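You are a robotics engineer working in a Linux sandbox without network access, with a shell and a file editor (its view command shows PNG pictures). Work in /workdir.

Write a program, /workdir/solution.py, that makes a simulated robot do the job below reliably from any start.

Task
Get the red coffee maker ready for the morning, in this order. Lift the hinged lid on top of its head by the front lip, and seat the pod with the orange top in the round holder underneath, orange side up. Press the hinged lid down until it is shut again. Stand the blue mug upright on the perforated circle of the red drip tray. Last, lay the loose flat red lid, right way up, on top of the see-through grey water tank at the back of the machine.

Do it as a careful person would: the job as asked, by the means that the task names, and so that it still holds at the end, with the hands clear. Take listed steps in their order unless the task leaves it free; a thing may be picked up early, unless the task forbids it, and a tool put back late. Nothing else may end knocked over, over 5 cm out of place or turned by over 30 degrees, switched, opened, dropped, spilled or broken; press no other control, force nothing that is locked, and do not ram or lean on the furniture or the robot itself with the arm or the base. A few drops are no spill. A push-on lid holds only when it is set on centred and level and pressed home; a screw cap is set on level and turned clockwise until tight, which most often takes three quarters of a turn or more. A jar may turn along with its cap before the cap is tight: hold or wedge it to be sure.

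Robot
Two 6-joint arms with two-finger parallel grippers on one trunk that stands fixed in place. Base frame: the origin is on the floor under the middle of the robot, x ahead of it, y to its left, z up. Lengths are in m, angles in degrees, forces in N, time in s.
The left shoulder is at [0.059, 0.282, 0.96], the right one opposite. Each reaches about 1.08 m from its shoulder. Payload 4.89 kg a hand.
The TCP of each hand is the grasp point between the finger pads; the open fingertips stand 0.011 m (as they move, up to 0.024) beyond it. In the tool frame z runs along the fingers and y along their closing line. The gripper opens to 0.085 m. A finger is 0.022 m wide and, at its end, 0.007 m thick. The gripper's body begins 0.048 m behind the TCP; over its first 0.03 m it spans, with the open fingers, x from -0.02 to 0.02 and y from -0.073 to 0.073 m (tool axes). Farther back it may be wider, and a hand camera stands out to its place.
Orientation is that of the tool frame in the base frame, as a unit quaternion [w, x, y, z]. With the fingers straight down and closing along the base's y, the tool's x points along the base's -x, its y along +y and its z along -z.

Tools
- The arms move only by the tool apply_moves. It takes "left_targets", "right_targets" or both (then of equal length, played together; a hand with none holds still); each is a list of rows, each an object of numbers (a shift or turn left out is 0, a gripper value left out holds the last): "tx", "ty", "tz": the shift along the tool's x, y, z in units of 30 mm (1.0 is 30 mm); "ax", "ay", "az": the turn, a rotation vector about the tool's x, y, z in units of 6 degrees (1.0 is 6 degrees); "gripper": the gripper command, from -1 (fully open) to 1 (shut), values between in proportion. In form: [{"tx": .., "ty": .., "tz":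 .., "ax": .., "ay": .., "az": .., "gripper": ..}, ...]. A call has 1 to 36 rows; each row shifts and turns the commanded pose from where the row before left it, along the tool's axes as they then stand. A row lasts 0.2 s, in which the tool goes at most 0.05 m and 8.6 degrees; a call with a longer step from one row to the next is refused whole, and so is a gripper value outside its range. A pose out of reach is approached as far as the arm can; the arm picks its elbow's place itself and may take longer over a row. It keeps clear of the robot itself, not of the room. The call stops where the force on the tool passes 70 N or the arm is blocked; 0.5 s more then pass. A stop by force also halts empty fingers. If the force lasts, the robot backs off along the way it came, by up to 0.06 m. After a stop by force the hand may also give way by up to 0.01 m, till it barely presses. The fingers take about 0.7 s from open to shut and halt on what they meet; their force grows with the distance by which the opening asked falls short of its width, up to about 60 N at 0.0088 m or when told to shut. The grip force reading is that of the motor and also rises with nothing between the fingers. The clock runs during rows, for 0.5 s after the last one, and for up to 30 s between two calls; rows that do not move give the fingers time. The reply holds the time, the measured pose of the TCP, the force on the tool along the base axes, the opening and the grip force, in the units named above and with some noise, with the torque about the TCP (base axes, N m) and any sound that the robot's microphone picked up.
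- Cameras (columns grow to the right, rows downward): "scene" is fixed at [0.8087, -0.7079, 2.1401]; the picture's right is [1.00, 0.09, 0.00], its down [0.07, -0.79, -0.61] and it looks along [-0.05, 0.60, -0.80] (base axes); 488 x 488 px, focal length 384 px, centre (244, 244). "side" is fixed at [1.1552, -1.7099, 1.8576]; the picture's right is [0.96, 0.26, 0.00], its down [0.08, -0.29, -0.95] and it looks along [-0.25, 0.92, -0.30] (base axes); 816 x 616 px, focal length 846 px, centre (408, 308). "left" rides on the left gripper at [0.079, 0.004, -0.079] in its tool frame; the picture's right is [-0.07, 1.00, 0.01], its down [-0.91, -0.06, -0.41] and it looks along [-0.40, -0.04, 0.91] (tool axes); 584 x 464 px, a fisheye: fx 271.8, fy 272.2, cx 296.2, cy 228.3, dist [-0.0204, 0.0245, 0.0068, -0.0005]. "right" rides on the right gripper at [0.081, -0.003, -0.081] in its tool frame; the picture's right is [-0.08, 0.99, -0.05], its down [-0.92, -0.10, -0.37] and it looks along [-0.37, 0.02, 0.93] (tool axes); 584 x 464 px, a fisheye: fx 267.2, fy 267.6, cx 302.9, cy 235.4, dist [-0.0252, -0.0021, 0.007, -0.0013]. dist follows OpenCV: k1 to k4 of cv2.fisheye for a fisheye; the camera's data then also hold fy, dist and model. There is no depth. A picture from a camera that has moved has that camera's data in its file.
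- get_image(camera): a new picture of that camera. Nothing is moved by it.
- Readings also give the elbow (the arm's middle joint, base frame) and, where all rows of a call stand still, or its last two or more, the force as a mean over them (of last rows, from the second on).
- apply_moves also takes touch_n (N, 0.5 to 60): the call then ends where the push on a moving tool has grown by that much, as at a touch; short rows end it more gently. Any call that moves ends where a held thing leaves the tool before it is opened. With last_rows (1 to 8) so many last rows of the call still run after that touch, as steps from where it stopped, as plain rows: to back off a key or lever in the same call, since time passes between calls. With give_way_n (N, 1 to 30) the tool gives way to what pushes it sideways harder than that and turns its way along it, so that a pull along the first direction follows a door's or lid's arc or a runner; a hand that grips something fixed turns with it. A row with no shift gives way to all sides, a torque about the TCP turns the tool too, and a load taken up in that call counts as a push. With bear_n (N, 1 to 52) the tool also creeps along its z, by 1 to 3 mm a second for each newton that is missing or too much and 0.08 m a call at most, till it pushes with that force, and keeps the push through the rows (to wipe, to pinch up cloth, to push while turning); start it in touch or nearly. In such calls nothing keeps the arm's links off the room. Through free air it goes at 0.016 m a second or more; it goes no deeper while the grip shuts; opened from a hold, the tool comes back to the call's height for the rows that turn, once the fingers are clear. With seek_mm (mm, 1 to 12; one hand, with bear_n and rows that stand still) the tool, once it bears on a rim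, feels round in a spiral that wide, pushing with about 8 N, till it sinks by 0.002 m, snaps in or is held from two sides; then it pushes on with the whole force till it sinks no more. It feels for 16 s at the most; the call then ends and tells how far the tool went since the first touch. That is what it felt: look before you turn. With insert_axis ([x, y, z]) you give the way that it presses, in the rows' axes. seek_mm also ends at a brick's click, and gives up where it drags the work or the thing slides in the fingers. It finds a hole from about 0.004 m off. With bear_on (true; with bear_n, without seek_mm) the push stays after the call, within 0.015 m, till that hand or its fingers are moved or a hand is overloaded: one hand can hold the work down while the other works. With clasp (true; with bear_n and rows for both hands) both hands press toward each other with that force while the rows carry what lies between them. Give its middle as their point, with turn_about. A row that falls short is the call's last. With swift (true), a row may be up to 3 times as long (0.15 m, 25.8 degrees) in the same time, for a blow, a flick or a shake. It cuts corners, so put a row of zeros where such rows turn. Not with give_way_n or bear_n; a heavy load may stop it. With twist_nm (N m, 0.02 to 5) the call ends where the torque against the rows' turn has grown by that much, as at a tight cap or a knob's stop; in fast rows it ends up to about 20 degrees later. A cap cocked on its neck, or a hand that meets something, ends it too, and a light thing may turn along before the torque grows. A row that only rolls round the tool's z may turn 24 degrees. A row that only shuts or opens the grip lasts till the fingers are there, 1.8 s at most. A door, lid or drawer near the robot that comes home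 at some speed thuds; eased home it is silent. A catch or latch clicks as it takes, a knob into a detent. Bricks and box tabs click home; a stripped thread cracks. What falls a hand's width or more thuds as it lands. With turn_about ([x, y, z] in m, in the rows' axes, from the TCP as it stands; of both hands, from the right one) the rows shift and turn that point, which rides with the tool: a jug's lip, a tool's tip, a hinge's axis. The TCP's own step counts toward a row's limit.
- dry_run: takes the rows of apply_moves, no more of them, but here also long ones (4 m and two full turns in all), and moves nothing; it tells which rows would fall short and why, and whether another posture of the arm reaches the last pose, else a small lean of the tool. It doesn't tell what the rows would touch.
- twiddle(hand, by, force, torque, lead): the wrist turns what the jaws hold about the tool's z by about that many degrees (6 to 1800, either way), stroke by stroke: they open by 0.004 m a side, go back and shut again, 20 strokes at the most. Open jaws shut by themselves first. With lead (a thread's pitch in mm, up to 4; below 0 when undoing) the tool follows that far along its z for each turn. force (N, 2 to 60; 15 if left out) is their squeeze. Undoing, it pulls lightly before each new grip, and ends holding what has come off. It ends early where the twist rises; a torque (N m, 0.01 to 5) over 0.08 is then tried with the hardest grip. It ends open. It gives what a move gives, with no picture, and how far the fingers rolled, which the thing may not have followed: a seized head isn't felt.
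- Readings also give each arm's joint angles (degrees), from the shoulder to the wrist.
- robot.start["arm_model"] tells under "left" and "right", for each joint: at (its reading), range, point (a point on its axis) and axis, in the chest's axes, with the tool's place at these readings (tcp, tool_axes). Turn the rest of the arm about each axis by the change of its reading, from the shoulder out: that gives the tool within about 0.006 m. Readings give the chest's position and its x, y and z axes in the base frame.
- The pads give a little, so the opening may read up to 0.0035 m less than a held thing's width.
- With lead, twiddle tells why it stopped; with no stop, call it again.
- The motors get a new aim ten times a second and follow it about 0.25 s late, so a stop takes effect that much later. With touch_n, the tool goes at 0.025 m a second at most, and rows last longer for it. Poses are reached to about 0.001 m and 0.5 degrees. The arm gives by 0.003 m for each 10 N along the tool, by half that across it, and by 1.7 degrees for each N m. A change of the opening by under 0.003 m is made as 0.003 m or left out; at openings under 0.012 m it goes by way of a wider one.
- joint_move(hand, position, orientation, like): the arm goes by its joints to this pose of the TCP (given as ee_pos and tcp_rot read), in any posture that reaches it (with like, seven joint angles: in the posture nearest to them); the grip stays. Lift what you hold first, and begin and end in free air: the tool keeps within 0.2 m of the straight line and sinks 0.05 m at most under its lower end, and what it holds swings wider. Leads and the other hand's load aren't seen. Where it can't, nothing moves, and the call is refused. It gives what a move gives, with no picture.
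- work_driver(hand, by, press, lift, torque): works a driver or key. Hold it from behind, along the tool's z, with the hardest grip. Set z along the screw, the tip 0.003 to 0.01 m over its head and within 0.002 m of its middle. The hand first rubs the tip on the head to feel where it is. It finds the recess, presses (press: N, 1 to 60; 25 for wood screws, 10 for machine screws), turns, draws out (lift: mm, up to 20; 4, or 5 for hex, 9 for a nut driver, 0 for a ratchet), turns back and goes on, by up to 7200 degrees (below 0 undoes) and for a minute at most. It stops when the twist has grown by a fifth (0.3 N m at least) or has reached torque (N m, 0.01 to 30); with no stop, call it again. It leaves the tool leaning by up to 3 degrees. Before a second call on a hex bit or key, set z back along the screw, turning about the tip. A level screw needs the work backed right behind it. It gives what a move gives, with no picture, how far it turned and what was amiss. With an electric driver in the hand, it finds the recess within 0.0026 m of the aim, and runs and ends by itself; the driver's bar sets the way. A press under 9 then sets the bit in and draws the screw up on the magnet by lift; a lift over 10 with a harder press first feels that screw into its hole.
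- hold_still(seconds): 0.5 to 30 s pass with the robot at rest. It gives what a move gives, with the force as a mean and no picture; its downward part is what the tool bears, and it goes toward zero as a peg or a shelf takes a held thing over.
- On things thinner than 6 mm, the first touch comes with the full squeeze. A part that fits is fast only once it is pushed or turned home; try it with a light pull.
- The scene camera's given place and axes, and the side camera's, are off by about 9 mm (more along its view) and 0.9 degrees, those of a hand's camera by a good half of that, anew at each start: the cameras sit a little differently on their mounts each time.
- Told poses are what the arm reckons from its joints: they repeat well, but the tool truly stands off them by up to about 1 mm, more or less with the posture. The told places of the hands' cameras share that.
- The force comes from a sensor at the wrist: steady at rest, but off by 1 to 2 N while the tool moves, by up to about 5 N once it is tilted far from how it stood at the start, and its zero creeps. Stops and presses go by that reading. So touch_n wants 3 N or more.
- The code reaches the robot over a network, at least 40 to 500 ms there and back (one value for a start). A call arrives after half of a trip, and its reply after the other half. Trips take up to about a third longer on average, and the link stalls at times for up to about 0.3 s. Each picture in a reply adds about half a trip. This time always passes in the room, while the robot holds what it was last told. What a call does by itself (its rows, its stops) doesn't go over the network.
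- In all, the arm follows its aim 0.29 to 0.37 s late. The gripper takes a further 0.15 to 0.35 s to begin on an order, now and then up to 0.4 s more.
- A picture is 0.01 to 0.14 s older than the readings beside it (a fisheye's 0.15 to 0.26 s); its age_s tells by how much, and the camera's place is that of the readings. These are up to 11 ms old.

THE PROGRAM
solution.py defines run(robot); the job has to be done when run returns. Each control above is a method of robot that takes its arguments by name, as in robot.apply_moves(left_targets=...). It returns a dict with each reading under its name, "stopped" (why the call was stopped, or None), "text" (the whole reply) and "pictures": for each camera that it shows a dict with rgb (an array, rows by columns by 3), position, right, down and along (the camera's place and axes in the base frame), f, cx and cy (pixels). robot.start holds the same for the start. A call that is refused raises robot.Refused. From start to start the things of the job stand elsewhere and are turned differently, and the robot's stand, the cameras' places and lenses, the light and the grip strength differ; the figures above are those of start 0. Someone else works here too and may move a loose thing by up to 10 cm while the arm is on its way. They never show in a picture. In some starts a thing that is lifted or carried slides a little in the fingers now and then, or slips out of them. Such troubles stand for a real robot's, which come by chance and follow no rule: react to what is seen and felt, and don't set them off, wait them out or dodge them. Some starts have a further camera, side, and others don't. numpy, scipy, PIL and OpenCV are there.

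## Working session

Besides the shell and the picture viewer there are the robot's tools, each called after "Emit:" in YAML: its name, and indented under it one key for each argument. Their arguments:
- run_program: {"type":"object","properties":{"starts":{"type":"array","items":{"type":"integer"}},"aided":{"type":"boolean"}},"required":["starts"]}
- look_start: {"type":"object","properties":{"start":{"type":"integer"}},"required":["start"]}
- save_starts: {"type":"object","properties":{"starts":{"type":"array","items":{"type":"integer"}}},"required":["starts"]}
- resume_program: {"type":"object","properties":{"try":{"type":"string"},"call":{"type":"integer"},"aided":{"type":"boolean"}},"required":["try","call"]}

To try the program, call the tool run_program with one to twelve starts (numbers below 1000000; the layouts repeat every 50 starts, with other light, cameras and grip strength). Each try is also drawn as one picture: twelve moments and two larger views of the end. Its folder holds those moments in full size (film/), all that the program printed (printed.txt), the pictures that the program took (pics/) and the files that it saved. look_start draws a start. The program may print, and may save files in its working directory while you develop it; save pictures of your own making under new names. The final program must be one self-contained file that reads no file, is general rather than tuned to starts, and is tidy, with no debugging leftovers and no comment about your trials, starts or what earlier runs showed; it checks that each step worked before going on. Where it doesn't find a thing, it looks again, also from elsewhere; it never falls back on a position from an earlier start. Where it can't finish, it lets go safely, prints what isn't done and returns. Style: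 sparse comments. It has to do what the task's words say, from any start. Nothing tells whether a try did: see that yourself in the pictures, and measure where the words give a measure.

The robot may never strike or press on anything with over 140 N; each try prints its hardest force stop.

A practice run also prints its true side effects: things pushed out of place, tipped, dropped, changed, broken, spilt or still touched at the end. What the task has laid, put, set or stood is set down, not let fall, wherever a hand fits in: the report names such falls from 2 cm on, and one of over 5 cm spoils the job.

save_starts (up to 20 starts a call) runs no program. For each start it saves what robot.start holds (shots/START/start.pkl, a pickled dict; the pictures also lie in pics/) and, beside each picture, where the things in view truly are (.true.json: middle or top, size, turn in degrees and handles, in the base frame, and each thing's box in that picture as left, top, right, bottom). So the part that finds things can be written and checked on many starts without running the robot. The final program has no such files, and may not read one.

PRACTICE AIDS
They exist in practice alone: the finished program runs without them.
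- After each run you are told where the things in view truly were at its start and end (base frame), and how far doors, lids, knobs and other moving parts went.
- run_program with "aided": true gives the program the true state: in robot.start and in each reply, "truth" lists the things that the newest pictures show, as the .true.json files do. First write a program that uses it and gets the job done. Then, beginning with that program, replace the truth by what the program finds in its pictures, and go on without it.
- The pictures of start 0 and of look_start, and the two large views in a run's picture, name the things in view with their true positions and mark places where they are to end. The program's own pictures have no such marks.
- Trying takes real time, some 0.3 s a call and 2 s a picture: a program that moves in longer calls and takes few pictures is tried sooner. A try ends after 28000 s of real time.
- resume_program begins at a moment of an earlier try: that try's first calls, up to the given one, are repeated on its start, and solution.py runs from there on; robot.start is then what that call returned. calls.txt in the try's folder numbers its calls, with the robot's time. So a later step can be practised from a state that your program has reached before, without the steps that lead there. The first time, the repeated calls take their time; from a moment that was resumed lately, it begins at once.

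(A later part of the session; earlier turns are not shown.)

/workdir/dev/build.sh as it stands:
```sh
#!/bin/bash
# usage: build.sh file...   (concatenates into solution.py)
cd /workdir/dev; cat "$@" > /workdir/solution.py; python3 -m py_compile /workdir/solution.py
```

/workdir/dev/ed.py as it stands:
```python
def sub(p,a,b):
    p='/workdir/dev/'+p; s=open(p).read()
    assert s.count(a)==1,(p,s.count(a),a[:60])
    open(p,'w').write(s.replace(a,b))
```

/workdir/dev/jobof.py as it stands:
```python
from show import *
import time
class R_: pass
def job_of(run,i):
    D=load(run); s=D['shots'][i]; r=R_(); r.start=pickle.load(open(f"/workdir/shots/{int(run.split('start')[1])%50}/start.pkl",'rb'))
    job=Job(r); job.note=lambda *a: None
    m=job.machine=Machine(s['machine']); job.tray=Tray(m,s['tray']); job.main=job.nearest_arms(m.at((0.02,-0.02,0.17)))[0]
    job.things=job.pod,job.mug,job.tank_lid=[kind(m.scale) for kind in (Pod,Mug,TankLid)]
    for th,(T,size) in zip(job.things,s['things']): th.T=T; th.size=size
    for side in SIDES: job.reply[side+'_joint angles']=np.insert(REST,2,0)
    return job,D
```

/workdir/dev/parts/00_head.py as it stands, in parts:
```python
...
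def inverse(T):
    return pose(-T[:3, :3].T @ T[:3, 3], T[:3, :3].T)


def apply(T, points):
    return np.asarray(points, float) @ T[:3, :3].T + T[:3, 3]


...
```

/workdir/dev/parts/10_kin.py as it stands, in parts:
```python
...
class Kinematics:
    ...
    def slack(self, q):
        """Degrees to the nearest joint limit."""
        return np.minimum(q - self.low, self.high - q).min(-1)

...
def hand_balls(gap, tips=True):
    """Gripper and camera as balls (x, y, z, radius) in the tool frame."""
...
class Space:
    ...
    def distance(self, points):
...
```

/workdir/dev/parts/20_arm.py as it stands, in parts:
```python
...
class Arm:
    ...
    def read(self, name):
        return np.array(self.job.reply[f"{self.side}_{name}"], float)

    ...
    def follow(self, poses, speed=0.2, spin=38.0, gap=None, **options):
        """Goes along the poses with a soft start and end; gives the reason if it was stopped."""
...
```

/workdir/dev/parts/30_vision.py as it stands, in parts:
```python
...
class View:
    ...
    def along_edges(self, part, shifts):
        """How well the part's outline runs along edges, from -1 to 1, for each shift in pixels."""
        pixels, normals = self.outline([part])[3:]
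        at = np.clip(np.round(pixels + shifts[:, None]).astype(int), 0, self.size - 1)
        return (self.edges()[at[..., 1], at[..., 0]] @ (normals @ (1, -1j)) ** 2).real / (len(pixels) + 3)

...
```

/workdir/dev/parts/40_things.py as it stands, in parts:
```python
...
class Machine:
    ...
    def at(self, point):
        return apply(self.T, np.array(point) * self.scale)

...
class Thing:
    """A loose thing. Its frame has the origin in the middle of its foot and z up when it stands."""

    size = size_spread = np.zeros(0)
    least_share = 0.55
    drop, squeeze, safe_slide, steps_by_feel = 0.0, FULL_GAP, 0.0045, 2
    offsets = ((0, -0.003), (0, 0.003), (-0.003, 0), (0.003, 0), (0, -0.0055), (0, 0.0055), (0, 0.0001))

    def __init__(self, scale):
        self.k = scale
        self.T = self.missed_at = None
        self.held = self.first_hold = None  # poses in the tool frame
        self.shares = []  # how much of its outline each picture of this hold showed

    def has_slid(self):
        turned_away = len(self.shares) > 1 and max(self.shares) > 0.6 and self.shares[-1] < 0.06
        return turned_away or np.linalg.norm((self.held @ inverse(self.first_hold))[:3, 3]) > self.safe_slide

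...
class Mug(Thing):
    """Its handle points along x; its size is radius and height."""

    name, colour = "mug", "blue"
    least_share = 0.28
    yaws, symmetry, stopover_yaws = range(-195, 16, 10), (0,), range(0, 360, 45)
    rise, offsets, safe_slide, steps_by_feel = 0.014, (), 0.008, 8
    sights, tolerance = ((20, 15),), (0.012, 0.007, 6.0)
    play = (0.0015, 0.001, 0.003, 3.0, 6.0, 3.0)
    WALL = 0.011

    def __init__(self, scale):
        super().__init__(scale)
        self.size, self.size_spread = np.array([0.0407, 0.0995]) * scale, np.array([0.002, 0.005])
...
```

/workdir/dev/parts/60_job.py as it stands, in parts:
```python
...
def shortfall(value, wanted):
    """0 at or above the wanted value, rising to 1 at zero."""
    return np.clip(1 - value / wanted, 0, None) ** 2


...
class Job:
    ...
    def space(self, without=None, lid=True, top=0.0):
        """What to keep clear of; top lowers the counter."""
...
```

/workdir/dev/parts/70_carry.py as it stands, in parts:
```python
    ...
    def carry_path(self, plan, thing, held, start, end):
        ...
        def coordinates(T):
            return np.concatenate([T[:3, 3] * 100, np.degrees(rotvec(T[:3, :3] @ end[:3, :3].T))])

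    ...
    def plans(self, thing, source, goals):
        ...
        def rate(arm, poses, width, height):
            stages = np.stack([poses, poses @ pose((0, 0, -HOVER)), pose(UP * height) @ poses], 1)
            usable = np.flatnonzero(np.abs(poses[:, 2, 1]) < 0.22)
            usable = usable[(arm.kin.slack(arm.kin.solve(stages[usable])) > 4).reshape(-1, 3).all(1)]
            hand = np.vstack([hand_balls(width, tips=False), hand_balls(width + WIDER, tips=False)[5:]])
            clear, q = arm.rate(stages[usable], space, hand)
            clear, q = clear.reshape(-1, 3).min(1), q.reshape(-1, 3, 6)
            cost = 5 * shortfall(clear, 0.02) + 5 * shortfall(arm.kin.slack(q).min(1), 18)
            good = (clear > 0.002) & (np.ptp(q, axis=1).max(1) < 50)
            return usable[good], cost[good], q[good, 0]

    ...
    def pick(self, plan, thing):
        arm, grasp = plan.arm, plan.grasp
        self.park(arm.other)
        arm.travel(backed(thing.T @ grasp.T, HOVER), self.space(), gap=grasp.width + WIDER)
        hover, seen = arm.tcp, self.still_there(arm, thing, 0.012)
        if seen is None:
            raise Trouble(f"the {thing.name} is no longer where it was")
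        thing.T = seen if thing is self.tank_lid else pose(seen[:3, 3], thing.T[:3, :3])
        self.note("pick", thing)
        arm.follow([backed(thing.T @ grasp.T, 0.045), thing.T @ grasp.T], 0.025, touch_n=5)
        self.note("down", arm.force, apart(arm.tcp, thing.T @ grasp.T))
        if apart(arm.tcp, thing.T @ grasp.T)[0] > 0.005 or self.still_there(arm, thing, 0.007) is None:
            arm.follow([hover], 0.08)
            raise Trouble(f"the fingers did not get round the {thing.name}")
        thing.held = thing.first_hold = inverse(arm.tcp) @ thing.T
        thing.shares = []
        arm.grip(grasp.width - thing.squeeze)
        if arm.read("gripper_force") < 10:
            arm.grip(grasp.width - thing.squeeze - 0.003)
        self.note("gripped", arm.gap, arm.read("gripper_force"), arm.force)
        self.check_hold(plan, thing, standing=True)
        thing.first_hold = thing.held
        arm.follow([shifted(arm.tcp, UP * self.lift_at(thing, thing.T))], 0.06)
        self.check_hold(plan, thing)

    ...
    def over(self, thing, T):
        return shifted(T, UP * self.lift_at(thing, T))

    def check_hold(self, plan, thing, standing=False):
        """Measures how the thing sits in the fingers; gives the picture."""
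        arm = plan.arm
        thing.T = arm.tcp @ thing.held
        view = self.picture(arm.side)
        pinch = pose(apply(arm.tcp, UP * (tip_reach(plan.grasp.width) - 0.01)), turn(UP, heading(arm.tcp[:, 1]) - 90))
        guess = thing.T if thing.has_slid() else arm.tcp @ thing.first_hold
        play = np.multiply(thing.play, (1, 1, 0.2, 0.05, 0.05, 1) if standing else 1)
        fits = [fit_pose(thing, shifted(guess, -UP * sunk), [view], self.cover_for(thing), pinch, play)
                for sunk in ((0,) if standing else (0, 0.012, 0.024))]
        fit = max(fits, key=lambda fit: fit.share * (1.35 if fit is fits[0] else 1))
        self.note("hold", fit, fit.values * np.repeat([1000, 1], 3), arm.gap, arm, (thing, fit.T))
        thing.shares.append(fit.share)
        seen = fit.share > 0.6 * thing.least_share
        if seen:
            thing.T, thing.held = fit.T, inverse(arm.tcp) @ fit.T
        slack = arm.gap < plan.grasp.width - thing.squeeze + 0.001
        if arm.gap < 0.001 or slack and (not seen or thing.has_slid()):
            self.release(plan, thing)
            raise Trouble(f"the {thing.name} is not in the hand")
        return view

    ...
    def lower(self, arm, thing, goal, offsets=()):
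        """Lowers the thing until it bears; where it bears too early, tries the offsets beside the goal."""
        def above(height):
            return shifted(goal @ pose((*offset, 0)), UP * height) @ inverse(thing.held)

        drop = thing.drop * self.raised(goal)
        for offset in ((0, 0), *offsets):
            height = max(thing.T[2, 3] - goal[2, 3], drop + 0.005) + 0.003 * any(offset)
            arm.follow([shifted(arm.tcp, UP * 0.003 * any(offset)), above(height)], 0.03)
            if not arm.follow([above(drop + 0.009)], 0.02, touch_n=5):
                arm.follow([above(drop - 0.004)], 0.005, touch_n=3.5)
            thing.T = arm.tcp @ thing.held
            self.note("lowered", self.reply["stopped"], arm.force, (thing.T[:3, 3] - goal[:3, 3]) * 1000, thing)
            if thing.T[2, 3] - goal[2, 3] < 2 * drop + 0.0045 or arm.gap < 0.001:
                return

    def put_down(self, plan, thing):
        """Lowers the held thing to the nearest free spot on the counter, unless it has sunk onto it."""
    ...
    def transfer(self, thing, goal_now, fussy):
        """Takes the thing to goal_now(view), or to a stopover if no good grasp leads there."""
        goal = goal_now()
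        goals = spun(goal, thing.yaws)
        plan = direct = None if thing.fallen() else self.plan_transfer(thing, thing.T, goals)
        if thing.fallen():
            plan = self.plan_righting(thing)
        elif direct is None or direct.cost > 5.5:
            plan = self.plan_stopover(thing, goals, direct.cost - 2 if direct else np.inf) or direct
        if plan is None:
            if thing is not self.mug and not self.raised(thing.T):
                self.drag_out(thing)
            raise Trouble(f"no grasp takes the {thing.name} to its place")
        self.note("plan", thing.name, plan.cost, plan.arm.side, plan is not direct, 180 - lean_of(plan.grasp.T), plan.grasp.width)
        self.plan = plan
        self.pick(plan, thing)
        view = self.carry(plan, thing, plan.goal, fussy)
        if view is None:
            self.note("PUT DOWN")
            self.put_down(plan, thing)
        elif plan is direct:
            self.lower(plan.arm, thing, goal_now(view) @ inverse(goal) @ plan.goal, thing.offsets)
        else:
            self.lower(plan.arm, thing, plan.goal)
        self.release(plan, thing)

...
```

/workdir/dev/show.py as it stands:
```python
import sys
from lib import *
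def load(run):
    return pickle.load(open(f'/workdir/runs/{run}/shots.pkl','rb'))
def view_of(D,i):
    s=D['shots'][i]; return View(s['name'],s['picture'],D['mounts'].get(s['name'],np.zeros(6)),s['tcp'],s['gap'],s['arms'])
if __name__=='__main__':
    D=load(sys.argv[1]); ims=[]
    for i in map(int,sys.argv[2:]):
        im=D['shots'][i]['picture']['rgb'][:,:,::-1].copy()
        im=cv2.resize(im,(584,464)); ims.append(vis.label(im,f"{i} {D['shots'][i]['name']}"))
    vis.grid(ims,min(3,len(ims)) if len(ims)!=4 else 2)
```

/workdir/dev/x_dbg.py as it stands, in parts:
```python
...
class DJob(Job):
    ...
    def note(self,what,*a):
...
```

```bash
cd /workdir/dev; cat > t_body.py <<'E'
from jobof import *
import re,glob
for d in sorted(glob.glob('/workdir/runs/038_start10[0-8]')+glob.glob('/workdir/runs/043_start1[12][0348]')):
    run=d.split('/')[-1]; D=None; out=[]; name=None
    for l in open(d+'/log.txt'):
        h=re.search(r'\] plan (pod|mug|tank lid)',l)
        if h: name=h[1]; out+=['|']*(name=='pod')
        h=re.search(r' p(\d+) (\d+)s\] (hold)',l)
        if h and name=='pod':
            i=int(h[1])
            if D is None: job,D=job_of(run,i)
            v=view_of(D,i); pod=job.pod; pod.T=D['shots'][i]['things'][0][0]
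            s=re.search(r'fit (\S+)/',l)[1]
            if float(s)>0.3 and 'SLID' not in l: continue
            sh=np.mgrid[-8:9,-8:9].reshape(2,-1).T
            sc=v.along_edges(apply(pod.T,pod.body),sh)
            out.append(f"{s}:{sc.max():.2f}"+('*' if 'SLID' in l else ''))
    print(run,*out)
E
python3 t_body.py
```

```text
038_start100 | 0.00:0.02 | 0.29:0.57 0.28:0.71 0.15:0.64 0.09:0.59
038_start101 | 0.14:0.42 0.23:0.56
038_start102 | 0.00:0.18* | 0.32:0.43* 0.30:0.43* 0.47:0.47* 0.48:0.46* | |
038_start103 | 0.00:0.48* 0.00:0.49* 0.05:0.51* 0.03:0.52* 0.00:0.54*
038_start104 |
038_start105 | 0.00:0.51 0.00:0.52 0.00:0.62 0.00:0.63 0.00:0.61 0.04:0.72 0.08:0.67 0.02:0.59
038_start106 | 0.00:0.09 | 0.00:0.53 0.09:0.69 0.02:0.65
038_start107 |
038_start108 | 0.00:0.24* | 0.00:0.49 0.00:0.62 0.00:0.59 | | 0.00:0.06*
043_start113 |
043_start114 |
043_start118 | 0.21:0.64 0.14:0.63 0.00:0.65 0.00:0.65 0.09:0.64 0.09:0.64 |
043_start120 | | 0.00:0.47 0.00:0.63 0.00:0.55 0.00:0.52 0.00:0.52 0.00:0.46 0.00:0.47 0.00:0.57
043_start123 | 0.00:0.19* | 0.94:0.73* |
043_start124 | 0.19:0.48 0.19:0.60
```

```bash
cd /workdir/dev; cat > e1.py <<'E'
from ed import sub
sub('parts/40_things.py','''        self.shares = []  # how much of its outline each picture of this hold showed
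''','')
sub('parts/40_things.py','''        turned_away = len(self.shares) > 1 and max(self.shares) > 0.6 and self.shares[-1] < 0.06
        return turned_away or np''','''        return np''')
sub('parts/70_carry.py','''        thing.shares = []
''','')
sub('parts/70_carry.py','''        thing.shares.append(fit.share)
''','')
sub('parts/70_carry.py','''"""Lowers the thing until it bears; where it bears too early, tries the offsets beside the goal."""''','''"""Lowers the thing until it bears, if too early then at the offsets too; tells whether it got down."""''')
sub('parts/70_carry.py','''or arm.gap < 0.001:
                return
''','''or arm.gap < 0.001:
                return True
        return False
''')
sub('parts/70_carry.py','''            self.lower(plan.arm, thing, goal_now(view) @ inverse(goal) @ plan.goal, thing.offsets)
''','''            seat = goal_now(view) @ inverse(goal) @ plan.goal
            if not self.lower(plan.arm, thing, seat, thing.offsets) and thing is self.pod and fussy:
                self.note("PUT back")
                plan.arm.follow([self.over(thing, seat) @ inverse(thing.held)], 0.04)
                self.check_hold(plan, thing)
                self.put_down(plan, thing)
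''')
E
python3 e1.py; cat > t_x.py <<'E'
from jobof import *
import glob,re
for d in sorted(glob.glob('/workdir/runs/0[34]?_start*')):
  try: L=open(d+'/log.txt').read()
  except: continue
  for h in re.finditer(r'plan mug (\S+) \w+ False (\S+) 0.011\n((?:(?!plan).)*?) p(\d+) \d+s\] lowered(.*?)mug err',L,re.S):
    run=d.split('/')[-1]; i=int(h[4])
    try: job,D=job_of(run,i)
    except Exception as e: continue
    s=D['shots'][i]; m=job.machine
    hb=hand_balls(s['gap']); P=apply(s['tcp'],hb[:,:3]); dd=job.space(without=job.mug).distance(P)-hb[:,3]
    edge=apply(inverse(s['tcp']),m.at(np.vstack([np.linspace(a,b,12) for a,b in zip(m.FIXED[1][:15],m.FIXED[1][1:16])])))
    e=edge[np.abs(edge[:,1])<0.045]; e=e[np.argmin(e[:,2])]
    print(run,h[1],h[2],'STOPPED' if 'carry stopped' in h[3] else '',round(dd.min()*1000,1),np.round(e*1000),h[5].split(']')[1])
E
python3 t_x.py
```

```text
033_start24 4.6 42.0  8.8 [-23. -45. -37.]  [1.2 0.4 1.4
033_start24 5.1 56.0  14.2 [-28. -45. -34.]  [ 0.2 -1.2 -0.2
033_start24 5.0 56.0  14.3 [-30.  42. -34.]  [ 0.1 -0.3 4.3
033_start24 5.2 56.0  13.5 [-27. -45. -33.]  [ 0.3 0.8 -0.2
034_start28 5.3 49.0  -1.8 [-18. -12. -42.]  [ 0. -0.3 3.1
034_start31 4.2 42.0  12.2 [-26.  44. -39.]  [-1.1 -0.4 6.2
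035_start19 5.4 42.0  -2.9 [-18.  -7. -43.]  [ 0.3 1.6 10.3
042_start28 5.4 49.0 STOPPED -5.9 [-16. -13. -46.]  [ 0.3 -0. 9. 
043_start113 4.3 42.0  -0.3 [-20. -41. -45.]  [ 0.3 -0. 14.3
043_start117 4.5 56.0  10.2 [-19.  45. -21.]  [-0.5 0.5 2. 
043_start119 5.1 49.0 STOPPED -4.8 [-18.  -8. -46.]  [ 0.4 0.3 12.1
043_start124 5.1 56.0  8.0 [-20. -44. -36.]  [-0. 0.1 2.1
```

```bash
cd /workdir/dev; cat > e1.py <<'E'
from ed import sub
sub('parts/70_carry.py','''            cost = 5 * shortfall(clear, 0.02) + 5 * shortfall(arm.kin.slack(q).min(1), 18)
''','''            cost = 5 * shortfall(clear, 0.02) + 5 * shortfall(arm.kin.slack(q).min(1), 18) + 2 * (clear < thing.sway)
''')
sub('parts/40_things.py','''    least_share = 0.55
''','''    least_share, sway = 0.55, 0.0
''')
sub('parts/40_things.py','''    least_share = 0.28
''','''    least_share, sway = 0.28, 0.01
''')
E
python3 e1.py; python3 t_plan.py m | sed 's/|//' | paste - - - ; ./build.sh parts/*.py x_dbg.py
```

```text
0:  via l 0.9 t55 w12 c24 8s	1:  r 1.4 t55 w12 c50	2:  r 1.5 t55 w12 c35
3:  r 2.8 t45 w12 c19	4:  l 2.8 t45 w12 c22	5:  r 1.1 t55 w12 c47
6:  l 2.8 t55 w12 c18	7:  r 1.1 t55 w12 c47	8:  r 1.7 t55 w12 c44
9:  r 1.4 t55 w12 c64	10:  r 2.0 t45 w12 c23	11:  via r 0.9 t55 w12 c45 10s
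12:  (7.5)via r 1.3 t55 w12 c35 28s	13:  (7.4)via r 0.9 t55 w12 c50 11s	14:  r 1.2 t55 w12 c61
15:  via r 0.8 t55 w12 c45 10s	16:  r 1.3 t55 w12 c52	17:  l 0.9 t55 w12 c22
18:  r 1.6 t55 w12 c58	19:  (8.3)via l 1.1 t55 w12 c17 12s	20:  via l 0.9 t55 w12 c25 9s
21:  l 1.2 t55 w12 c15	22:  r 1.3 t55 w12 c71	23:  r 2.0 t55 w12 c30
24:  (7.5)via r 0.8 t55 w12 c53 14s	25:  r 2.9 t45 w12 c39	26:  via r 1.0 t55 w12 c53 8s
27:  r 1.2 t55 w12 c55	28:  (8.4)via r 0.8 t55 w12 c39 12s	29:  l 1.8 t55 w12 c20
30:  r 1.8 t45 w12 c43	31:  r 4.2 t45 w12 c28	32:  r 1.1 t55 w12 c58
33:  l 1.5 t45 w12 c20	34:  via r 0.9 t55 w12 c60 8s	35:  r 1.1 t55 w12 c59
36:  r 1.1 t55 w12 c48	37:  r 1.1 t55 w12 c40	38:  r 2.7 t45 w12 c24
39:  r 3.1 t45 w12 c35	40:  (9.0)via l 0.7 t55 w12 c20 15s	41:  r 2.8 t45 w12 c36
42:  via l 1.0 t55 w12 c23 8s	43:  r 1.1 t55 w12 c62	44:  r 4.7 t55 w12 c20
45:  r 2.6 t45 w12 c17	46:  r 1.4 t55 w12 c32	47:  l 1.9 t55 w12 c25
48:  r 1.2 t55 w12 c43	49:  r 5.2 t45 w12 c10	
```

Emit:
run_program:
  starts: [125,126,127,128,129,130,131,132,133,134,135,136]
  aided: true

```text
start 125: the program ran to its end; ended at 361 s after 174 calls; force stops 0; side effects: none; picture: runs/044_start125/film.png
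truly, at the start (base frame, m): coffee maker lid middle [0.779, 0.311, 1.301], turned to -0.0 degrees (shut 0.0, open 80.0); mild coffee pod middle [0.659, -0.048, 0.994], turned 140.0 degrees; mug middle [0.688, -0.384, 1.021], turned -173.0 degrees; drip tray top [0.749, 0.257, 1.009], turned -28.0 degrees; water tank lid middle [0.855, -0.077, 0.982], turned -6.0 degrees; coffee maker water tank middle [0.854, 0.461, 1.14], turned 161.0 degrees; pod coffee maker middle [0.822, 0.369, 1.123], turned -19.0 degrees; coffee maker drip tray middle [0.768, 0.245, 0.99], turned -28.0 degrees; eight ounce brew button middle [0.863, 0.31, 1.138], slid to -0.0 (shut 0.0, open 0.002); six ounce brew button middle [0.863, 0.31, 1.104], slid to -0.0 (shut 0.0, open 0.002); coffee maker power button middle [0.863, 0.31, 1.065], slid to -0.0 (shut 0.0, open 0.002)
truly, at the end (base frame, m): coffee maker lid middle [0.779, 0.311, 1.301], turned to 0.3 degrees (shut 0.0, open 80.0); mild coffee pod middle [0.774, 0.293, 1.259], turned 163.0 degrees; pod holder top [0.773, 0.294, 1.236], turned -19.0 degrees; mug middle [0.742, 0.241, 1.061], turned -114.0 degrees; drip tray top [0.749, 0.257, 1.009], turned -28.0 degrees; water tank lid middle [0.853, 0.46, 1.256], turned -18.0 degrees; coffee maker water tank middle [0.854, 0.461, 1.14], turned 161.0 degrees
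truly, parts that move: coffee maker lid turns from 0 (shut) to 80 (open) degrees: -0 at the start, -0 to 76.6 on the way, 0.3 at the end; eight ounce brew button slides from 0 (shut) to 2 (open) mm: -0 at the start, -0 to -0 on the way, -0 at the end; six ounce brew button slides from 0 (shut) to 2 (open) mm: -0 at the start, -0 to -0 on the way, -0 at the end; coffee maker power button slides from 0 (shut) to 2 (open) mm: -0 at the start, -0 to -0 on the way, -0 at the end; tap lever turns from 0 (shut) to 55 (open) degrees: 0 at the start, 0 to 0 on the way, 0 at the end; tap spout turns from 0 (shut) to -60 (open) degrees: 0 at the start, 0 to 0 on the way, 0 at the end
The coffee maker is ready.

start 126: the program ran to its end; ended at 420 s after 211 calls; force stops 0; side effects: none; picture: runs/044_start126/film.png
truly, at the start (base frame, m): coffee maker lid middle [0.83, 0.179, 1.326], turned to -0.0 degrees (shut 0.0, open 80.0); mild coffee pod middle [0.719, -0.094, 1.03], turned 4.0 degrees; mug middle [0.709, -0.305, 1.06], turned -42.0 degrees; drip tray top [0.808, 0.129, 1.045], turned -39.0 degrees; water tank lid middle [0.812, -0.117, 1.019], turned 88.0 degrees; coffee maker water tank middle [0.922, 0.312, 1.171], turned 153.0 degrees; pod coffee maker middle [0.879, 0.228, 1.155], turned -27.0 degrees; coffee maker drip tray middle [0.823, 0.114, 1.026], turned -39.0 degrees; eight ounce brew button middle [0.909, 0.166, 1.169], slid to -0.0 (shut 0.0, open 0.002); six ounce brew button middle [0.909, 0.166, 1.136], slid to -0.0 (shut 0.0, open 0.002); coffee maker power button middle [0.909, 0.166, 1.099], slid to -0.0 (shut 0.0, open 0.002)
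truly, at the end (base frame, m): coffee maker lid middle [0.829, 0.179, 1.327], turned to 0.3 degrees (shut 0.0, open 80.0); mild coffee pod middle [0.82, 0.164, 1.286], turned 65.0 degrees; mug middle [0.807, 0.114, 1.098], turned -93.0 degrees; drip tray top [0.808, 0.129, 1.045], turned -39.0 degrees; water tank lid middle [0.924, 0.311, 1.283], turned 153.0 degrees; coffee maker water tank middle [0.922, 0.312, 1.171], turned 153.0 degrees
truly, parts that move: coffee maker lid turns from 0 (shut) to 80 (open) degrees: -0 at the start, -0 to 76.7 on the way, 0.3 at the end; eight ounce brew button slides from 0 (shut) to 2 (open) mm: -0 at the start, -0 to -0 on the way, -0 at the end; six ounce brew button slides from 0 (shut) to 2 (open) mm: -0 at the start, -0 to -0 on the way, -0 at the end; coffee maker power button slides from 0 (shut) to 2 (open) mm: -0 at the start, -0 to -0 on the way, -0 at the end; tap lever turns from 0 (shut) to 55 (open) degrees: 0 at the start, 0 to 0 on the way, 0 at the end; tap spout turns from 0 (shut) to -60 (open) degrees: 0 at the start, 0 to 0 on the way, 0 at the end
The coffee maker is ready.

start 127: the program ran to its end; ended at 349 s after 160 calls; force stops 0; side effects: none; picture: runs/044_start127/film.png
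truly, at the start (base frame, m): coffee maker lid middle [0.848, 0.193, 1.125], turned to -0.0 degrees (shut 0.0, open 80.0); mild coffee pod middle [0.677, -0.102, 0.854], turned 69.0 degrees; pod holder top [0.841, 0.179, 1.067], turned -26.0 degrees; mug middle [0.66, -0.317, 0.877], turned -142.0 degrees; drip tray top [0.833, 0.146, 0.865], turned -32.0 degrees; water tank lid middle [0.86, -0.114, 0.844], turned 91.0 degrees; coffee maker water tank middle [0.929, 0.317, 0.983], turned 154.0 degrees
truly, at the end (base frame, m): coffee maker lid middle [0.848, 0.193, 1.125], turned to 0.3 degrees (shut 0.0, open 80.0); mild coffee pod middle [0.841, 0.178, 1.088], turned 72.0 degrees; pod holder top [0.841, 0.179, 1.067], turned -25.0 degrees; mug middle [0.825, 0.133, 0.908], turned -121.0 degrees; drip tray top [0.833, 0.146, 0.865], turned -32.0 degrees; water tank lid middle [0.928, 0.317, 1.085], turned 155.0 degrees; coffee maker water tank middle [0.929, 0.317, 0.983], turned 154.0 degrees
truly, parts that move: coffee maker lid turns from 0 (shut) to 80 (open) degrees: -0 at the start, -0 to 76 on the way, 0.3 at the end; eight ounce brew button slides from 0 (shut) to 2 (open) mm: -0 at the start, -0 to -0 on the way, -0 at the end; six ounce brew button slides from 0 (shut) to 2 (open) mm: -0 at the start, -0 to -0 on the way, -0 at the end; coffee maker power button slides from 0 (shut) to 2 (open) mm: -0 at the start, -0 to -0 on the way, -0 at the end; tap lever turns from 0 (shut) to 55 (open) degrees: 0 at the start, 0 to 0 on the way, 0 at the end; tap spout turns from 0 (shut) to -60 (open) degrees: 0 at the start, 0 to 0 on the way, 0 at the end; drying rack link turns from 0 (shut) to 85 (open) degrees: 0 at the start, 0 to 0 on the way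, 0 at the end; drying rack link turns from 0 (shut) to 85 (open) degrees: 0 at the start, 0 to 0 on the way, 0 at the end
The coffee maker is ready.

start 128: the program ran to its end; ended at 483 s after 214 calls; force stops 0; side effects: none; picture: runs/044_start128/film.png
truly, at the start (base frame, m): coffee maker lid middle [0.825, 0.203, 1.275], turned to -0.0 degrees (shut 0.0, open 80.0); mild coffee pod middle [0.633, -0.149, 0.972], turned 34.0 degrees; mug middle [0.672, -0.467, 0.998], turned -44.0 degrees; drip tray top [0.806, 0.164, 0.984], turned -42.0 degrees; water tank lid middle [0.845, -0.228, 0.96], turned 7.0 degrees; coffee maker water tank middle [0.923, 0.336, 1.116], turned 151.0 degrees
truly, at the end (base frame, m): coffee maker lid middle [0.825, 0.203, 1.276], turned to 0.3 degrees (shut 0.0, open 80.0); mild coffee pod middle [0.816, 0.19, 1.234], turned 63.0 degrees; pod holder top [0.816, 0.188, 1.211], turned -29.0 degrees; mug middle [0.803, 0.146, 1.034], turned -94.0 degrees; drip tray top [0.806, 0.164, 0.984], turned -42.0 degrees; water tank lid middle [0.924, 0.339, 1.231], turned 151.0 degrees; coffee maker water tank middle [0.923, 0.336, 1.116], turned 151.0 degrees
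truly, parts that move: coffee maker lid turns from 0 (shut) to 80 (open) degrees: -0 at the start, -0 to 76.4 on the way, 0.3 at the end; eight ounce brew button slides from 0 (shut) to 2 (open) mm: -0 at the start, -0 to -0 on the way, -0 at the end; six ounce brew button slides from 0 (shut) to 2 (open) mm: -0 at the start, -0 to -0 on the way, -0 at the end; coffee maker power button slides from 0 (shut) to 2 (open) mm: -0 at the start, -0 to -0 on the way, -0 at the end; tap lever turns from 0 (shut) to 55 (open) degrees: 0 at the start, 0 to 0 on the way, 0 at the end; tap spout turns from 0 (shut) to -60 (open) degrees: 0 at the start, 0 to 0 on the way, 0 at the end
The coffee maker is ready.

start 129: the program ran to its end; ended at 385 s after 188 calls; force stops 0; side effects: none; picture: runs/044_start129/film.png
truly, at the start (base frame, m): coffee maker lid middle [0.835, 0.255, 1.349], turned to -0.0 degrees (shut 0.0, open 80.0); mild coffee pod middle [0.738, -0.127, 1.044], turned -107.0 degrees; mug middle [0.795, -0.32, 1.074], turned 117.0 degrees; drip tray top [0.812, 0.207, 1.059], turned -11.0 degrees; water tank lid middle [0.874, -0.149, 1.032], turned -12.0 degrees; coffee maker water tank middle [0.921, 0.398, 1.189], turned 157.0 degrees; pod coffee maker middle [0.883, 0.309, 1.172], turned -23.0 degrees; coffee maker drip tray middle [0.833, 0.2, 1.04], turned -11.0 degrees; eight ounce brew button middle [0.918, 0.247, 1.187], slid to -0.0 (shut 0.0, open 0.002); six ounce brew button middle [0.918, 0.247, 1.153], slid to -0.0 (shut 0.0, open 0.002); coffee maker power button middle [0.918, 0.247, 1.114], slid to -0.0 (shut 0.0, open 0.002)
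truly, at the end (base frame, m): coffee maker lid middle [0.835, 0.255, 1.349], turned to 0.3 degrees (shut 0.0, open 80.0); mild coffee pod middle [0.828, 0.237, 1.307], turned -83.0 degrees; pod holder top [0.828, 0.239, 1.284], turned -23.0 degrees; mug middle [0.798, 0.218, 1.113], turned 143.0 degrees; drip tray top [0.812, 0.207, 1.059], turned -11.0 degrees; water tank lid middle [0.92, 0.395, 1.304], turned -23.0 degrees; coffee maker water tank middle [0.921, 0.398, 1.189], turned 157.0 degrees
truly, parts that move: coffee maker lid turns from 0 (shut) to 80 (open) degrees: -0 at the start, -0 to 76.6 on the way, 0.3 at the end; eight ounce brew button slides from 0 (shut) to 2 (open) mm: -0 at the start, -0 to -0 on the way, -0 at the end; six ounce brew button slides from 0 (shut) to 2 (open) mm: -0 at the start, -0 to -0 on the way, -0 at the end; coffee maker power button slides from 0 (shut) to 2 (open) mm: -0 at the start, -0 to -0 on the way, -0 at the end; tap lever turns from 0 (shut) to 55 (open) degrees: 0 at the start, 0 to 0 on the way, 0 at the end; tap spout turns from 0 (shut) to -60 (open) degrees: 0 at the start, 0 to 0 on the way, 0 at the end; drying rack link turns from 0 (shut) to 85 (open) degrees: 0 at the start, 0 to 0 on the way, 0 at the end; drying rack link turns from 0 (shut) to 85 (open) degrees: -0 at the start, -0 to -0 on the way, -0 at the end
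The coffee maker is ready.

start 130: the program ran to its end; ended at 326 s after 177 calls; force stops 0; side effects: none; picture: runs/044_start130/film.png
truly, at the start (base frame, m): coffee maker lid middle [0.85, 0.174, 1.231], turned to -0.0 degrees (shut 0.0, open 80.0); mild coffee pod middle [0.674, -0.161, 0.928], turned 115.0 degrees; mug middle [0.608, -0.391, 0.952], turned -166.0 degrees; drip tray top [0.812, 0.12, 0.939], turned -12.0 degrees; water tank lid middle [0.868, -0.285, 0.916], turned 120.0 degrees; coffee maker water tank middle [0.942, 0.312, 1.072], turned 154.0 degrees
truly, at the end (base frame, m): coffee maker lid middle [0.851, 0.174, 1.232], turned to 0.3 degrees (shut 0.0, open 80.0); mild coffee pod middle [0.844, 0.156, 1.19], turned 141.0 degrees; pod holder top [0.843, 0.158, 1.167], turned -26.0 degrees; mug middle [0.804, 0.105, 0.986], turned -121.0 degrees; drip tray top [0.812, 0.12, 0.939], turned -12.0 degrees; water tank lid middle [0.94, 0.309, 1.187], turned 154.0 degrees; coffee maker water tank middle [0.942, 0.312, 1.072], turned 154.0 degrees
truly, parts that move: coffee maker lid turns from 0 (shut) to 80 (open) degrees: -0 at the start, -0 to 76.6 on the way, 0.3 at the end; eight ounce brew button slides from 0 (shut) to 2 (open) mm: -0 at the start, -0 to -0 on the way, -0 at the end; six ounce brew button slides from 0 (shut) to 2 (open) mm: -0 at the start, -0 to -0 on the way, -0 at the end; coffee maker power button slides from 0 (shut) to 2 (open) mm: -0 at the start, -0 to -0 on the way, -0 at the end; tap lever turns from 0 (shut) to 55 (open) degrees: 0 at the start, 0 to 0 on the way, 0 at the end; tap spout turns from 0 (shut) to -60 (open) degrees: 0 at the start, 0 to 0 on the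 way, 0 at the end; drying rack link turns from 0 (shut) to 85 (open) degrees: 0 at the start, 0 to 0 on the way, 0 at the end; drying rack link turns from 0 (shut) to 85 (open) degrees: 0 at the start, 0 to 0 on the way, 0 at the end
The coffee maker is ready.

start 131: the program ran to its end; ended at 409 s after 187 calls; force stops 0; side effects: none; picture: runs/044_start131/film.png
truly, at the start (base frame, m): coffee maker lid middle [0.837, 0.183, 1.303], turned to -0.0 degrees (shut 0.0, open 80.0); mild coffee pod middle [0.693, -0.124, 1.0], turned -135.0 degrees; pod holder top [0.83, 0.167, 1.239], turned -25.0 degrees; mug middle [0.632, -0.287, 1.024], turned 58.0 degrees; drip tray top [0.812, 0.13, 1.014], turned -22.0 degrees; water tank lid middle [0.86, -0.205, 0.989], turned 16.0 degrees; coffee maker water tank middle [0.927, 0.322, 1.144], turned 155.0 degrees; pod coffee maker middle [0.886, 0.235, 1.128], turned -25.0 degrees; coffee maker drip tray middle [0.831, 0.119, 0.996], turned -22.0 degrees; eight ounce brew button middle [0.919, 0.173, 1.143], slid to -0.0 (shut 0.0, open 0.002); six ounce brew button middle [0.919, 0.173, 1.109], slid to -0.0 (shut 0.0, open 0.002); coffee maker power button middle [0.919, 0.173, 1.07], slid to -0.0 (shut 0.0, open 0.002)
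truly, at the end (base frame, m): coffee maker lid middle [0.837, 0.183, 1.304], turned to 0.3 degrees (shut 0.0, open 80.0); mild coffee pod middle [0.83, 0.168, 1.262], turned -115.0 degrees; pod holder top [0.83, 0.167, 1.239], turned -25.0 degrees; mug middle [0.8, 0.142, 1.062], turned 144.0 degrees; drip tray top [0.812, 0.129, 1.014], turned -22.0 degrees; water tank lid middle [0.927, 0.322, 1.259], turned 155.0 degrees; coffee maker water tank middle [0.927, 0.322, 1.144], turned 155.0 degrees
truly, parts that move: coffee maker lid turns from 0 (shut) to 80 (open) degrees: -0 at the start, -0 to 76.8 on the way, 0.3 at the end; eight ounce brew button slides from 0 (shut) to 2 (open) mm: -0 at the start, -0 to -0 on the way, -0 at the end; six ounce brew button slides from 0 (shut) to 2 (open) mm: -0 at the start, -0 to -0 on the way, -0 at the end; coffee maker power button slides from 0 (shut) to 2 (open) mm: -0 at the start, -0 to -0 on the way, -0 at the end; tap lever turns from 0 (shut) to 55 (open) degrees: 0 at the start, 0 to 0 on the way, 0 at the end; tap spout turns from 0 (shut) to -60 (open) degrees: 0 at the start, 0 to 0 on the way, 0 at the end; drying rack link turns from 0 (shut) to 85 (open) degrees: -0 at the start, -0 to -0 on the way, -0 at the end; drying rack link turns from 0 (shut) to 85 (open) degrees: -0 at the start, -0 to -0 on the way, -0 at the end
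The coffee maker is ready.

start 132: the program ran to its end; ended at 414 s after 181 calls; force stops 0; side effects: none; picture: runs/044_start132/film.png
truly, at the start (base frame, m): coffee maker lid middle [0.887, 0.194, 1.195], turned to -0.0 degrees (shut 0.0, open 80.0); mild coffee pod middle [0.722, -0.045, 0.924], turned -148.0 degrees; pod holder top [0.88, 0.179, 1.137], turned -25.0 degrees; mug middle [0.741, -0.231, 0.95], turned -135.0 degrees; drip tray top [0.864, 0.146, 0.937], turned -44.0 degrees; water tank lid middle [0.914, -0.148, 0.913], turned 103.0 degrees; coffee maker water tank middle [0.967, 0.318, 1.053], turned 155.0 degrees
truly, at the end (base frame, m): coffee maker lid middle [0.887, 0.194, 1.195], turned to 0.2 degrees (shut 0.0, open 80.0); mild coffee pod middle [0.881, 0.178, 1.158], turned -159.0 degrees; pod holder top [0.88, 0.179, 1.137], turned -25.0 degrees; mug middle [0.854, 0.133, 0.985], turned -120.0 degrees; drip tray top [0.864, 0.146, 0.937], turned -44.0 degrees; water tank lid middle [0.967, 0.318, 1.155], turned 155.0 degrees; coffee maker water tank middle [0.967, 0.318, 1.053], turned 155.0 degrees
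truly, parts that move: coffee maker lid turns from 0 (shut) to 80 (open) degrees: -0 at the start, -0 to 76.5 on the way, 0.2 at the end; eight ounce brew button slides from 0 (shut) to 2 (open) mm: -0 at the start, -0 to -0 on the way, -0 at the end; six ounce brew button slides from 0 (shut) to 2 (open) mm: -0 at the start, -0 to -0 on the way, -0 at the end; coffee maker power button slides from 0 (shut) to 2 (open) mm: -0 at the start, -0 to -0 on the way, -0 at the end; tap lever turns from 0 (shut) to 55 (open) degrees: 0 at the start, 0 to 0 on the way, 0 at the end; tap spout turns from 0 (shut) to -60 (open) degrees: 0 at the start, 0 to 0 on the way, 0 at the end; drying rack link turns from 0 (shut) to 85 (open) degrees: -0 at the start, -0 to -0 on the way, -0 at the end
The coffee maker is ready.

start 133: the program ran to its end; ended at 403 s after 199 calls; force stops 0; side effects: none; picture: runs/044_start133/film.png
truly, at the start (base frame, m): coffee maker lid middle [0.826, 0.212, 1.309], turned to -0.0 degrees (shut 0.0, open 80.0); mild coffee pod middle [0.711, -0.127, 1.001], turned -155.0 degrees; pod holder top [0.818, 0.196, 1.243], turned -26.0 degrees; mug middle [0.576, -0.107, 1.028], turned -169.0 degrees; drip tray top [0.806, 0.162, 1.013], turned -15.0 degrees; water tank lid middle [0.851, -0.178, 0.99], turned -21.0 degrees; coffee maker water tank middle [0.919, 0.351, 1.147], turned 154.0 degrees; pod coffee maker middle [0.876, 0.264, 1.131], turned -26.0 degrees; coffee maker drip tray middle [0.827, 0.154, 0.996], turned -15.0 degrees; eight ounce brew button middle [0.909, 0.2, 1.146], slid to -0.0 (shut 0.0, open 0.002); six ounce brew button middle [0.909, 0.2, 1.111], slid to -0.0 (shut 0.0, open 0.002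); coffee maker power button middle [0.909, 0.2, 1.073], slid to -0.0 (shut 0.0, open 0.002)
truly, at the end (base frame, m): coffee maker lid middle [0.825, 0.212, 1.309], turned to 0.3 degrees (shut 0.0, open 80.0); mild coffee pod middle [0.819, 0.196, 1.267], turned -149.0 degrees; pod holder top [0.817, 0.196, 1.243], turned -27.0 degrees; mug middle [0.793, 0.154, 1.064], turned -151.0 degrees; drip tray top [0.806, 0.162, 1.013], turned -15.0 degrees; water tank lid middle [0.919, 0.351, 1.263], turned -26.0 degrees; coffee maker water tank middle [0.919, 0.351, 1.147], turned 153.0 degrees
truly, parts that move: coffee maker lid turns from 0 (shut) to 80 (open) degrees: -0 at the start, -0 to 77 on the way, 0.3 at the end; eight ounce brew button slides from 0 (shut) to 2 (open) mm: -0 at the start, -0 to -0 on the way, -0 at the end; six ounce brew button slides from 0 (shut) to 2 (open) mm: -0 at the start, -0 to -0 on the way, -0 at the end; coffee maker power button slides from 0 (shut) to 2 (open) mm: -0 at the start, -0 to -0 on the way, -0 at the end; tap lever turns from 0 (shut) to 55 (open) degrees: 0 at the start, 0 to 0 on the way, 0 at the end; tap spout turns from 0 (shut) to -60 (open) degrees: 0 at the start, 0 to 0 on the way, 0 at the end
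The coffee maker is ready.

start 134: the program ran to its end; ended at 550 s after 246 calls; force stops 0; side effects: none; picture: runs/044_start134/film.png
truly, at the start (base frame, m): coffee maker lid middle [0.854, 0.106, 1.357], turned to -0.0 degrees (shut 0.0, open 80.0); mild coffee pod middle [0.683, -0.19, 1.058], turned -177.0 degrees; mug middle [0.593, -0.547, 1.089], turned 150.0 degrees; drip tray top [0.829, 0.057, 1.074], turned -41.0 degrees; water tank lid middle [0.85, -0.263, 1.047], turned -32.0 degrees; coffee maker water tank middle [0.957, 0.232, 1.2], turned 148.0 degrees; pod coffee maker middle [0.908, 0.152, 1.184], turned -32.0 degrees; coffee maker drip tray middle [0.843, 0.041, 1.055], turned -41.0 degrees
truly, at the end (base frame, m): coffee maker lid middle [0.854, 0.105, 1.357], turned to 0.2 degrees (shut 0.0, open 80.0); mild coffee pod middle [0.845, 0.089, 1.316], turned 171.0 degrees; mug middle [0.821, 0.043, 1.129], turned -127.0 degrees; drip tray top [0.829, 0.057, 1.074], turned -41.0 degrees; water tank lid middle [0.958, 0.232, 1.313], turned -30.0 degrees; coffee maker water tank middle [0.957, 0.232, 1.2], turned 148.0 degrees
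truly, parts that move: coffee maker lid turns from 0 (shut) to 80 (open) degrees: -0 at the start, -0 to 77 on the way, 0.2 at the end; eight ounce brew button slides from 0 (shut) to 2 (open) mm: -0 at the start, -0 to -0 on the way, -0 at the end; six ounce brew button slides from 0 (shut) to 2 (open) mm: -0 at the start, -0 to -0 on the way, -0 at the end; coffee maker power button slides from 0 (shut) to 2 (open) mm: -0 at the start, -0 to -0 on the way, -0 at the end; tap lever turns from 0 (shut) to 55 (open) degrees: 0 at the start, 0 to 0 on the way, 0 at the end; tap spout turns from 0 (shut) to -60 (open) degrees: 0 at the start, 0 to 0 on the way, 0 at the end; drying rack link turns from 0 (shut) to 85 (open) degrees: 0 at the start, 0 to 0 on the way, 0 at the end; drying rack link turns from 0 (shut) to 85 (open) degrees: 0 at the start, 0 to 0 on the way, 0 at the end
The coffee maker is ready.

start 135: the program ran to its end; ended at 336 s after 175 calls; force stops 0; side effects: none; picture: runs/044_start135/film.png
truly, at the start (base frame, m): coffee maker lid middle [0.893, 0.122, 1.146], turned to -0.0 degrees (shut 0.0, open 80.0); mild coffee pod middle [0.751, -0.092, 0.868], turned 170.0 degrees; pod holder top [0.885, 0.108, 1.087], turned -32.0 degrees; mug middle [0.645, -0.343, 0.89], turned -131.0 degrees; drip tray top [0.865, 0.075, 0.878], turned -21.0 degrees; water tank lid middle [0.893, -0.202, 0.857], turned -151.0 degrees; coffee maker water tank middle [0.99, 0.239, 1.0], turned 148.0 degrees
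truly, at the end (base frame, m): coffee maker lid middle [0.893, 0.122, 1.146], turned to 0.2 degrees (shut 0.0, open 80.0); mild coffee pod middle [0.883, 0.107, 1.107], turned 180.0 degrees; pod holder top [0.885, 0.108, 1.087], turned -32.0 degrees; mug middle [0.856, 0.063, 0.923], turned -127.0 degrees; drip tray top [0.865, 0.075, 0.878], turned -21.0 degrees; water tank lid middle [0.991, 0.239, 1.105], turned -32.0 degrees; coffee maker water tank middle [0.99, 0.239, 1.0], turned 148.0 degrees
truly, parts that move: coffee maker lid turns from 0 (shut) to 80 (open) degrees: -0 at the start, -0 to 76.7 on the way, 0.2 at the end; eight ounce brew button slides from 0 (shut) to 2 (open) mm: -0 at the start, -0 to -0 on the way, -0 at the end; six ounce brew button slides from 0 (shut) to 2 (open) mm: -0 at the start, -0 to -0 on the way, -0 at the end; coffee maker power button slides from 0 (shut) to 2 (open) mm: -0 at the start, -0 to -0 on the way, -0 at the end; tap lever turns from 0 (shut) to 55 (open) degrees: 0 at the start, 0 to 0 on the way, 0 at the end; tap spout turns from 0 (shut) to -60 (open) degrees: 0 at the start, 0 to 0 on the way, 0 at the end; drying rack link turns from 0 (shut) to 85 (open) degrees: -0 at the start, -0 to -0 on the way, -0 at the end; drying rack link turns from 0 (shut) to 85 (open) degrees: -0 at the start, -0 to -0 on the way, -0 at the end
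The coffee maker is ready.

start 136: the program ran to its end; ended at 424 s after 187 calls; force stops 0; side effects: none; picture: runs/044_start136/film.png
truly, at the start (base frame, m): coffee maker lid middle [0.869, 0.186, 1.116], turned to -0.0 degrees (shut 0.0, open 80.0); mild coffee pod middle [0.771, -0.045, 0.847], turned -139.0 degrees; pod holder top [0.862, 0.172, 1.059], turned -29.0 degrees; mug middle [0.65, -0.309, 0.87], turned -84.0 degrees; drip tray top [0.839, 0.138, 0.858], turned -18.0 degrees; water tank lid middle [0.878, -0.106, 0.837], turned 56.0 degrees; coffee maker water tank middle [0.956, 0.304, 0.975], turned 151.0 degrees
truly, at the end (base frame, m): coffee maker lid middle [0.869, 0.185, 1.116], turned to 0.2 degrees (shut 0.0, open 80.0); mild coffee pod middle [0.861, 0.173, 1.079], turned -124.0 degrees; pod holder top [0.861, 0.172, 1.059], turned -29.0 degrees; mug middle [0.84, 0.122, 0.902], turned -84.0 degrees; drip tray top [0.839, 0.138, 0.858], turned -18.0 degrees; water tank lid middle [0.955, 0.304, 1.076], turned 151.0 degrees; coffee maker water tank middle [0.956, 0.303, 0.975], turned 151.0 degrees
truly, parts that move: coffee maker lid turns from 0 (shut) to 80 (open) degrees: -0 at the start, -0 to 76.7 on the way, 0.2 at the end; eight ounce brew button slides from 0 (shut) to 2 (open) mm: -0 at the start, -0 to -0 on the way, -0 at the end; six ounce brew button slides from 0 (shut) to 2 (open) mm: -0 at the start, -0 to -0 on the way, -0 at the end; coffee maker power button slides from 0 (shut) to 2 (open) mm: -0 at the start, -0 to -0 on the way, -0 at the end; tap lever turns from 0 (shut) to 55 (open) degrees: 0 at the start, 0 to 0 on the way, 0 at the end; tap spout turns from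 0 (shut) to -60 (open) degrees: 0 at the start, 0 to 0 on the way, 0 at the end; drying rack link turns from 0 (shut) to 85 (open) degrees: 0 at the start, 0 to 0 on the way, -0 at the end; drying rack link turns from 0 (shut) to 85 (open) degrees: -0 at the start, -0 to -0 on the way, -0 at the end
The coffee maker is ready.
```

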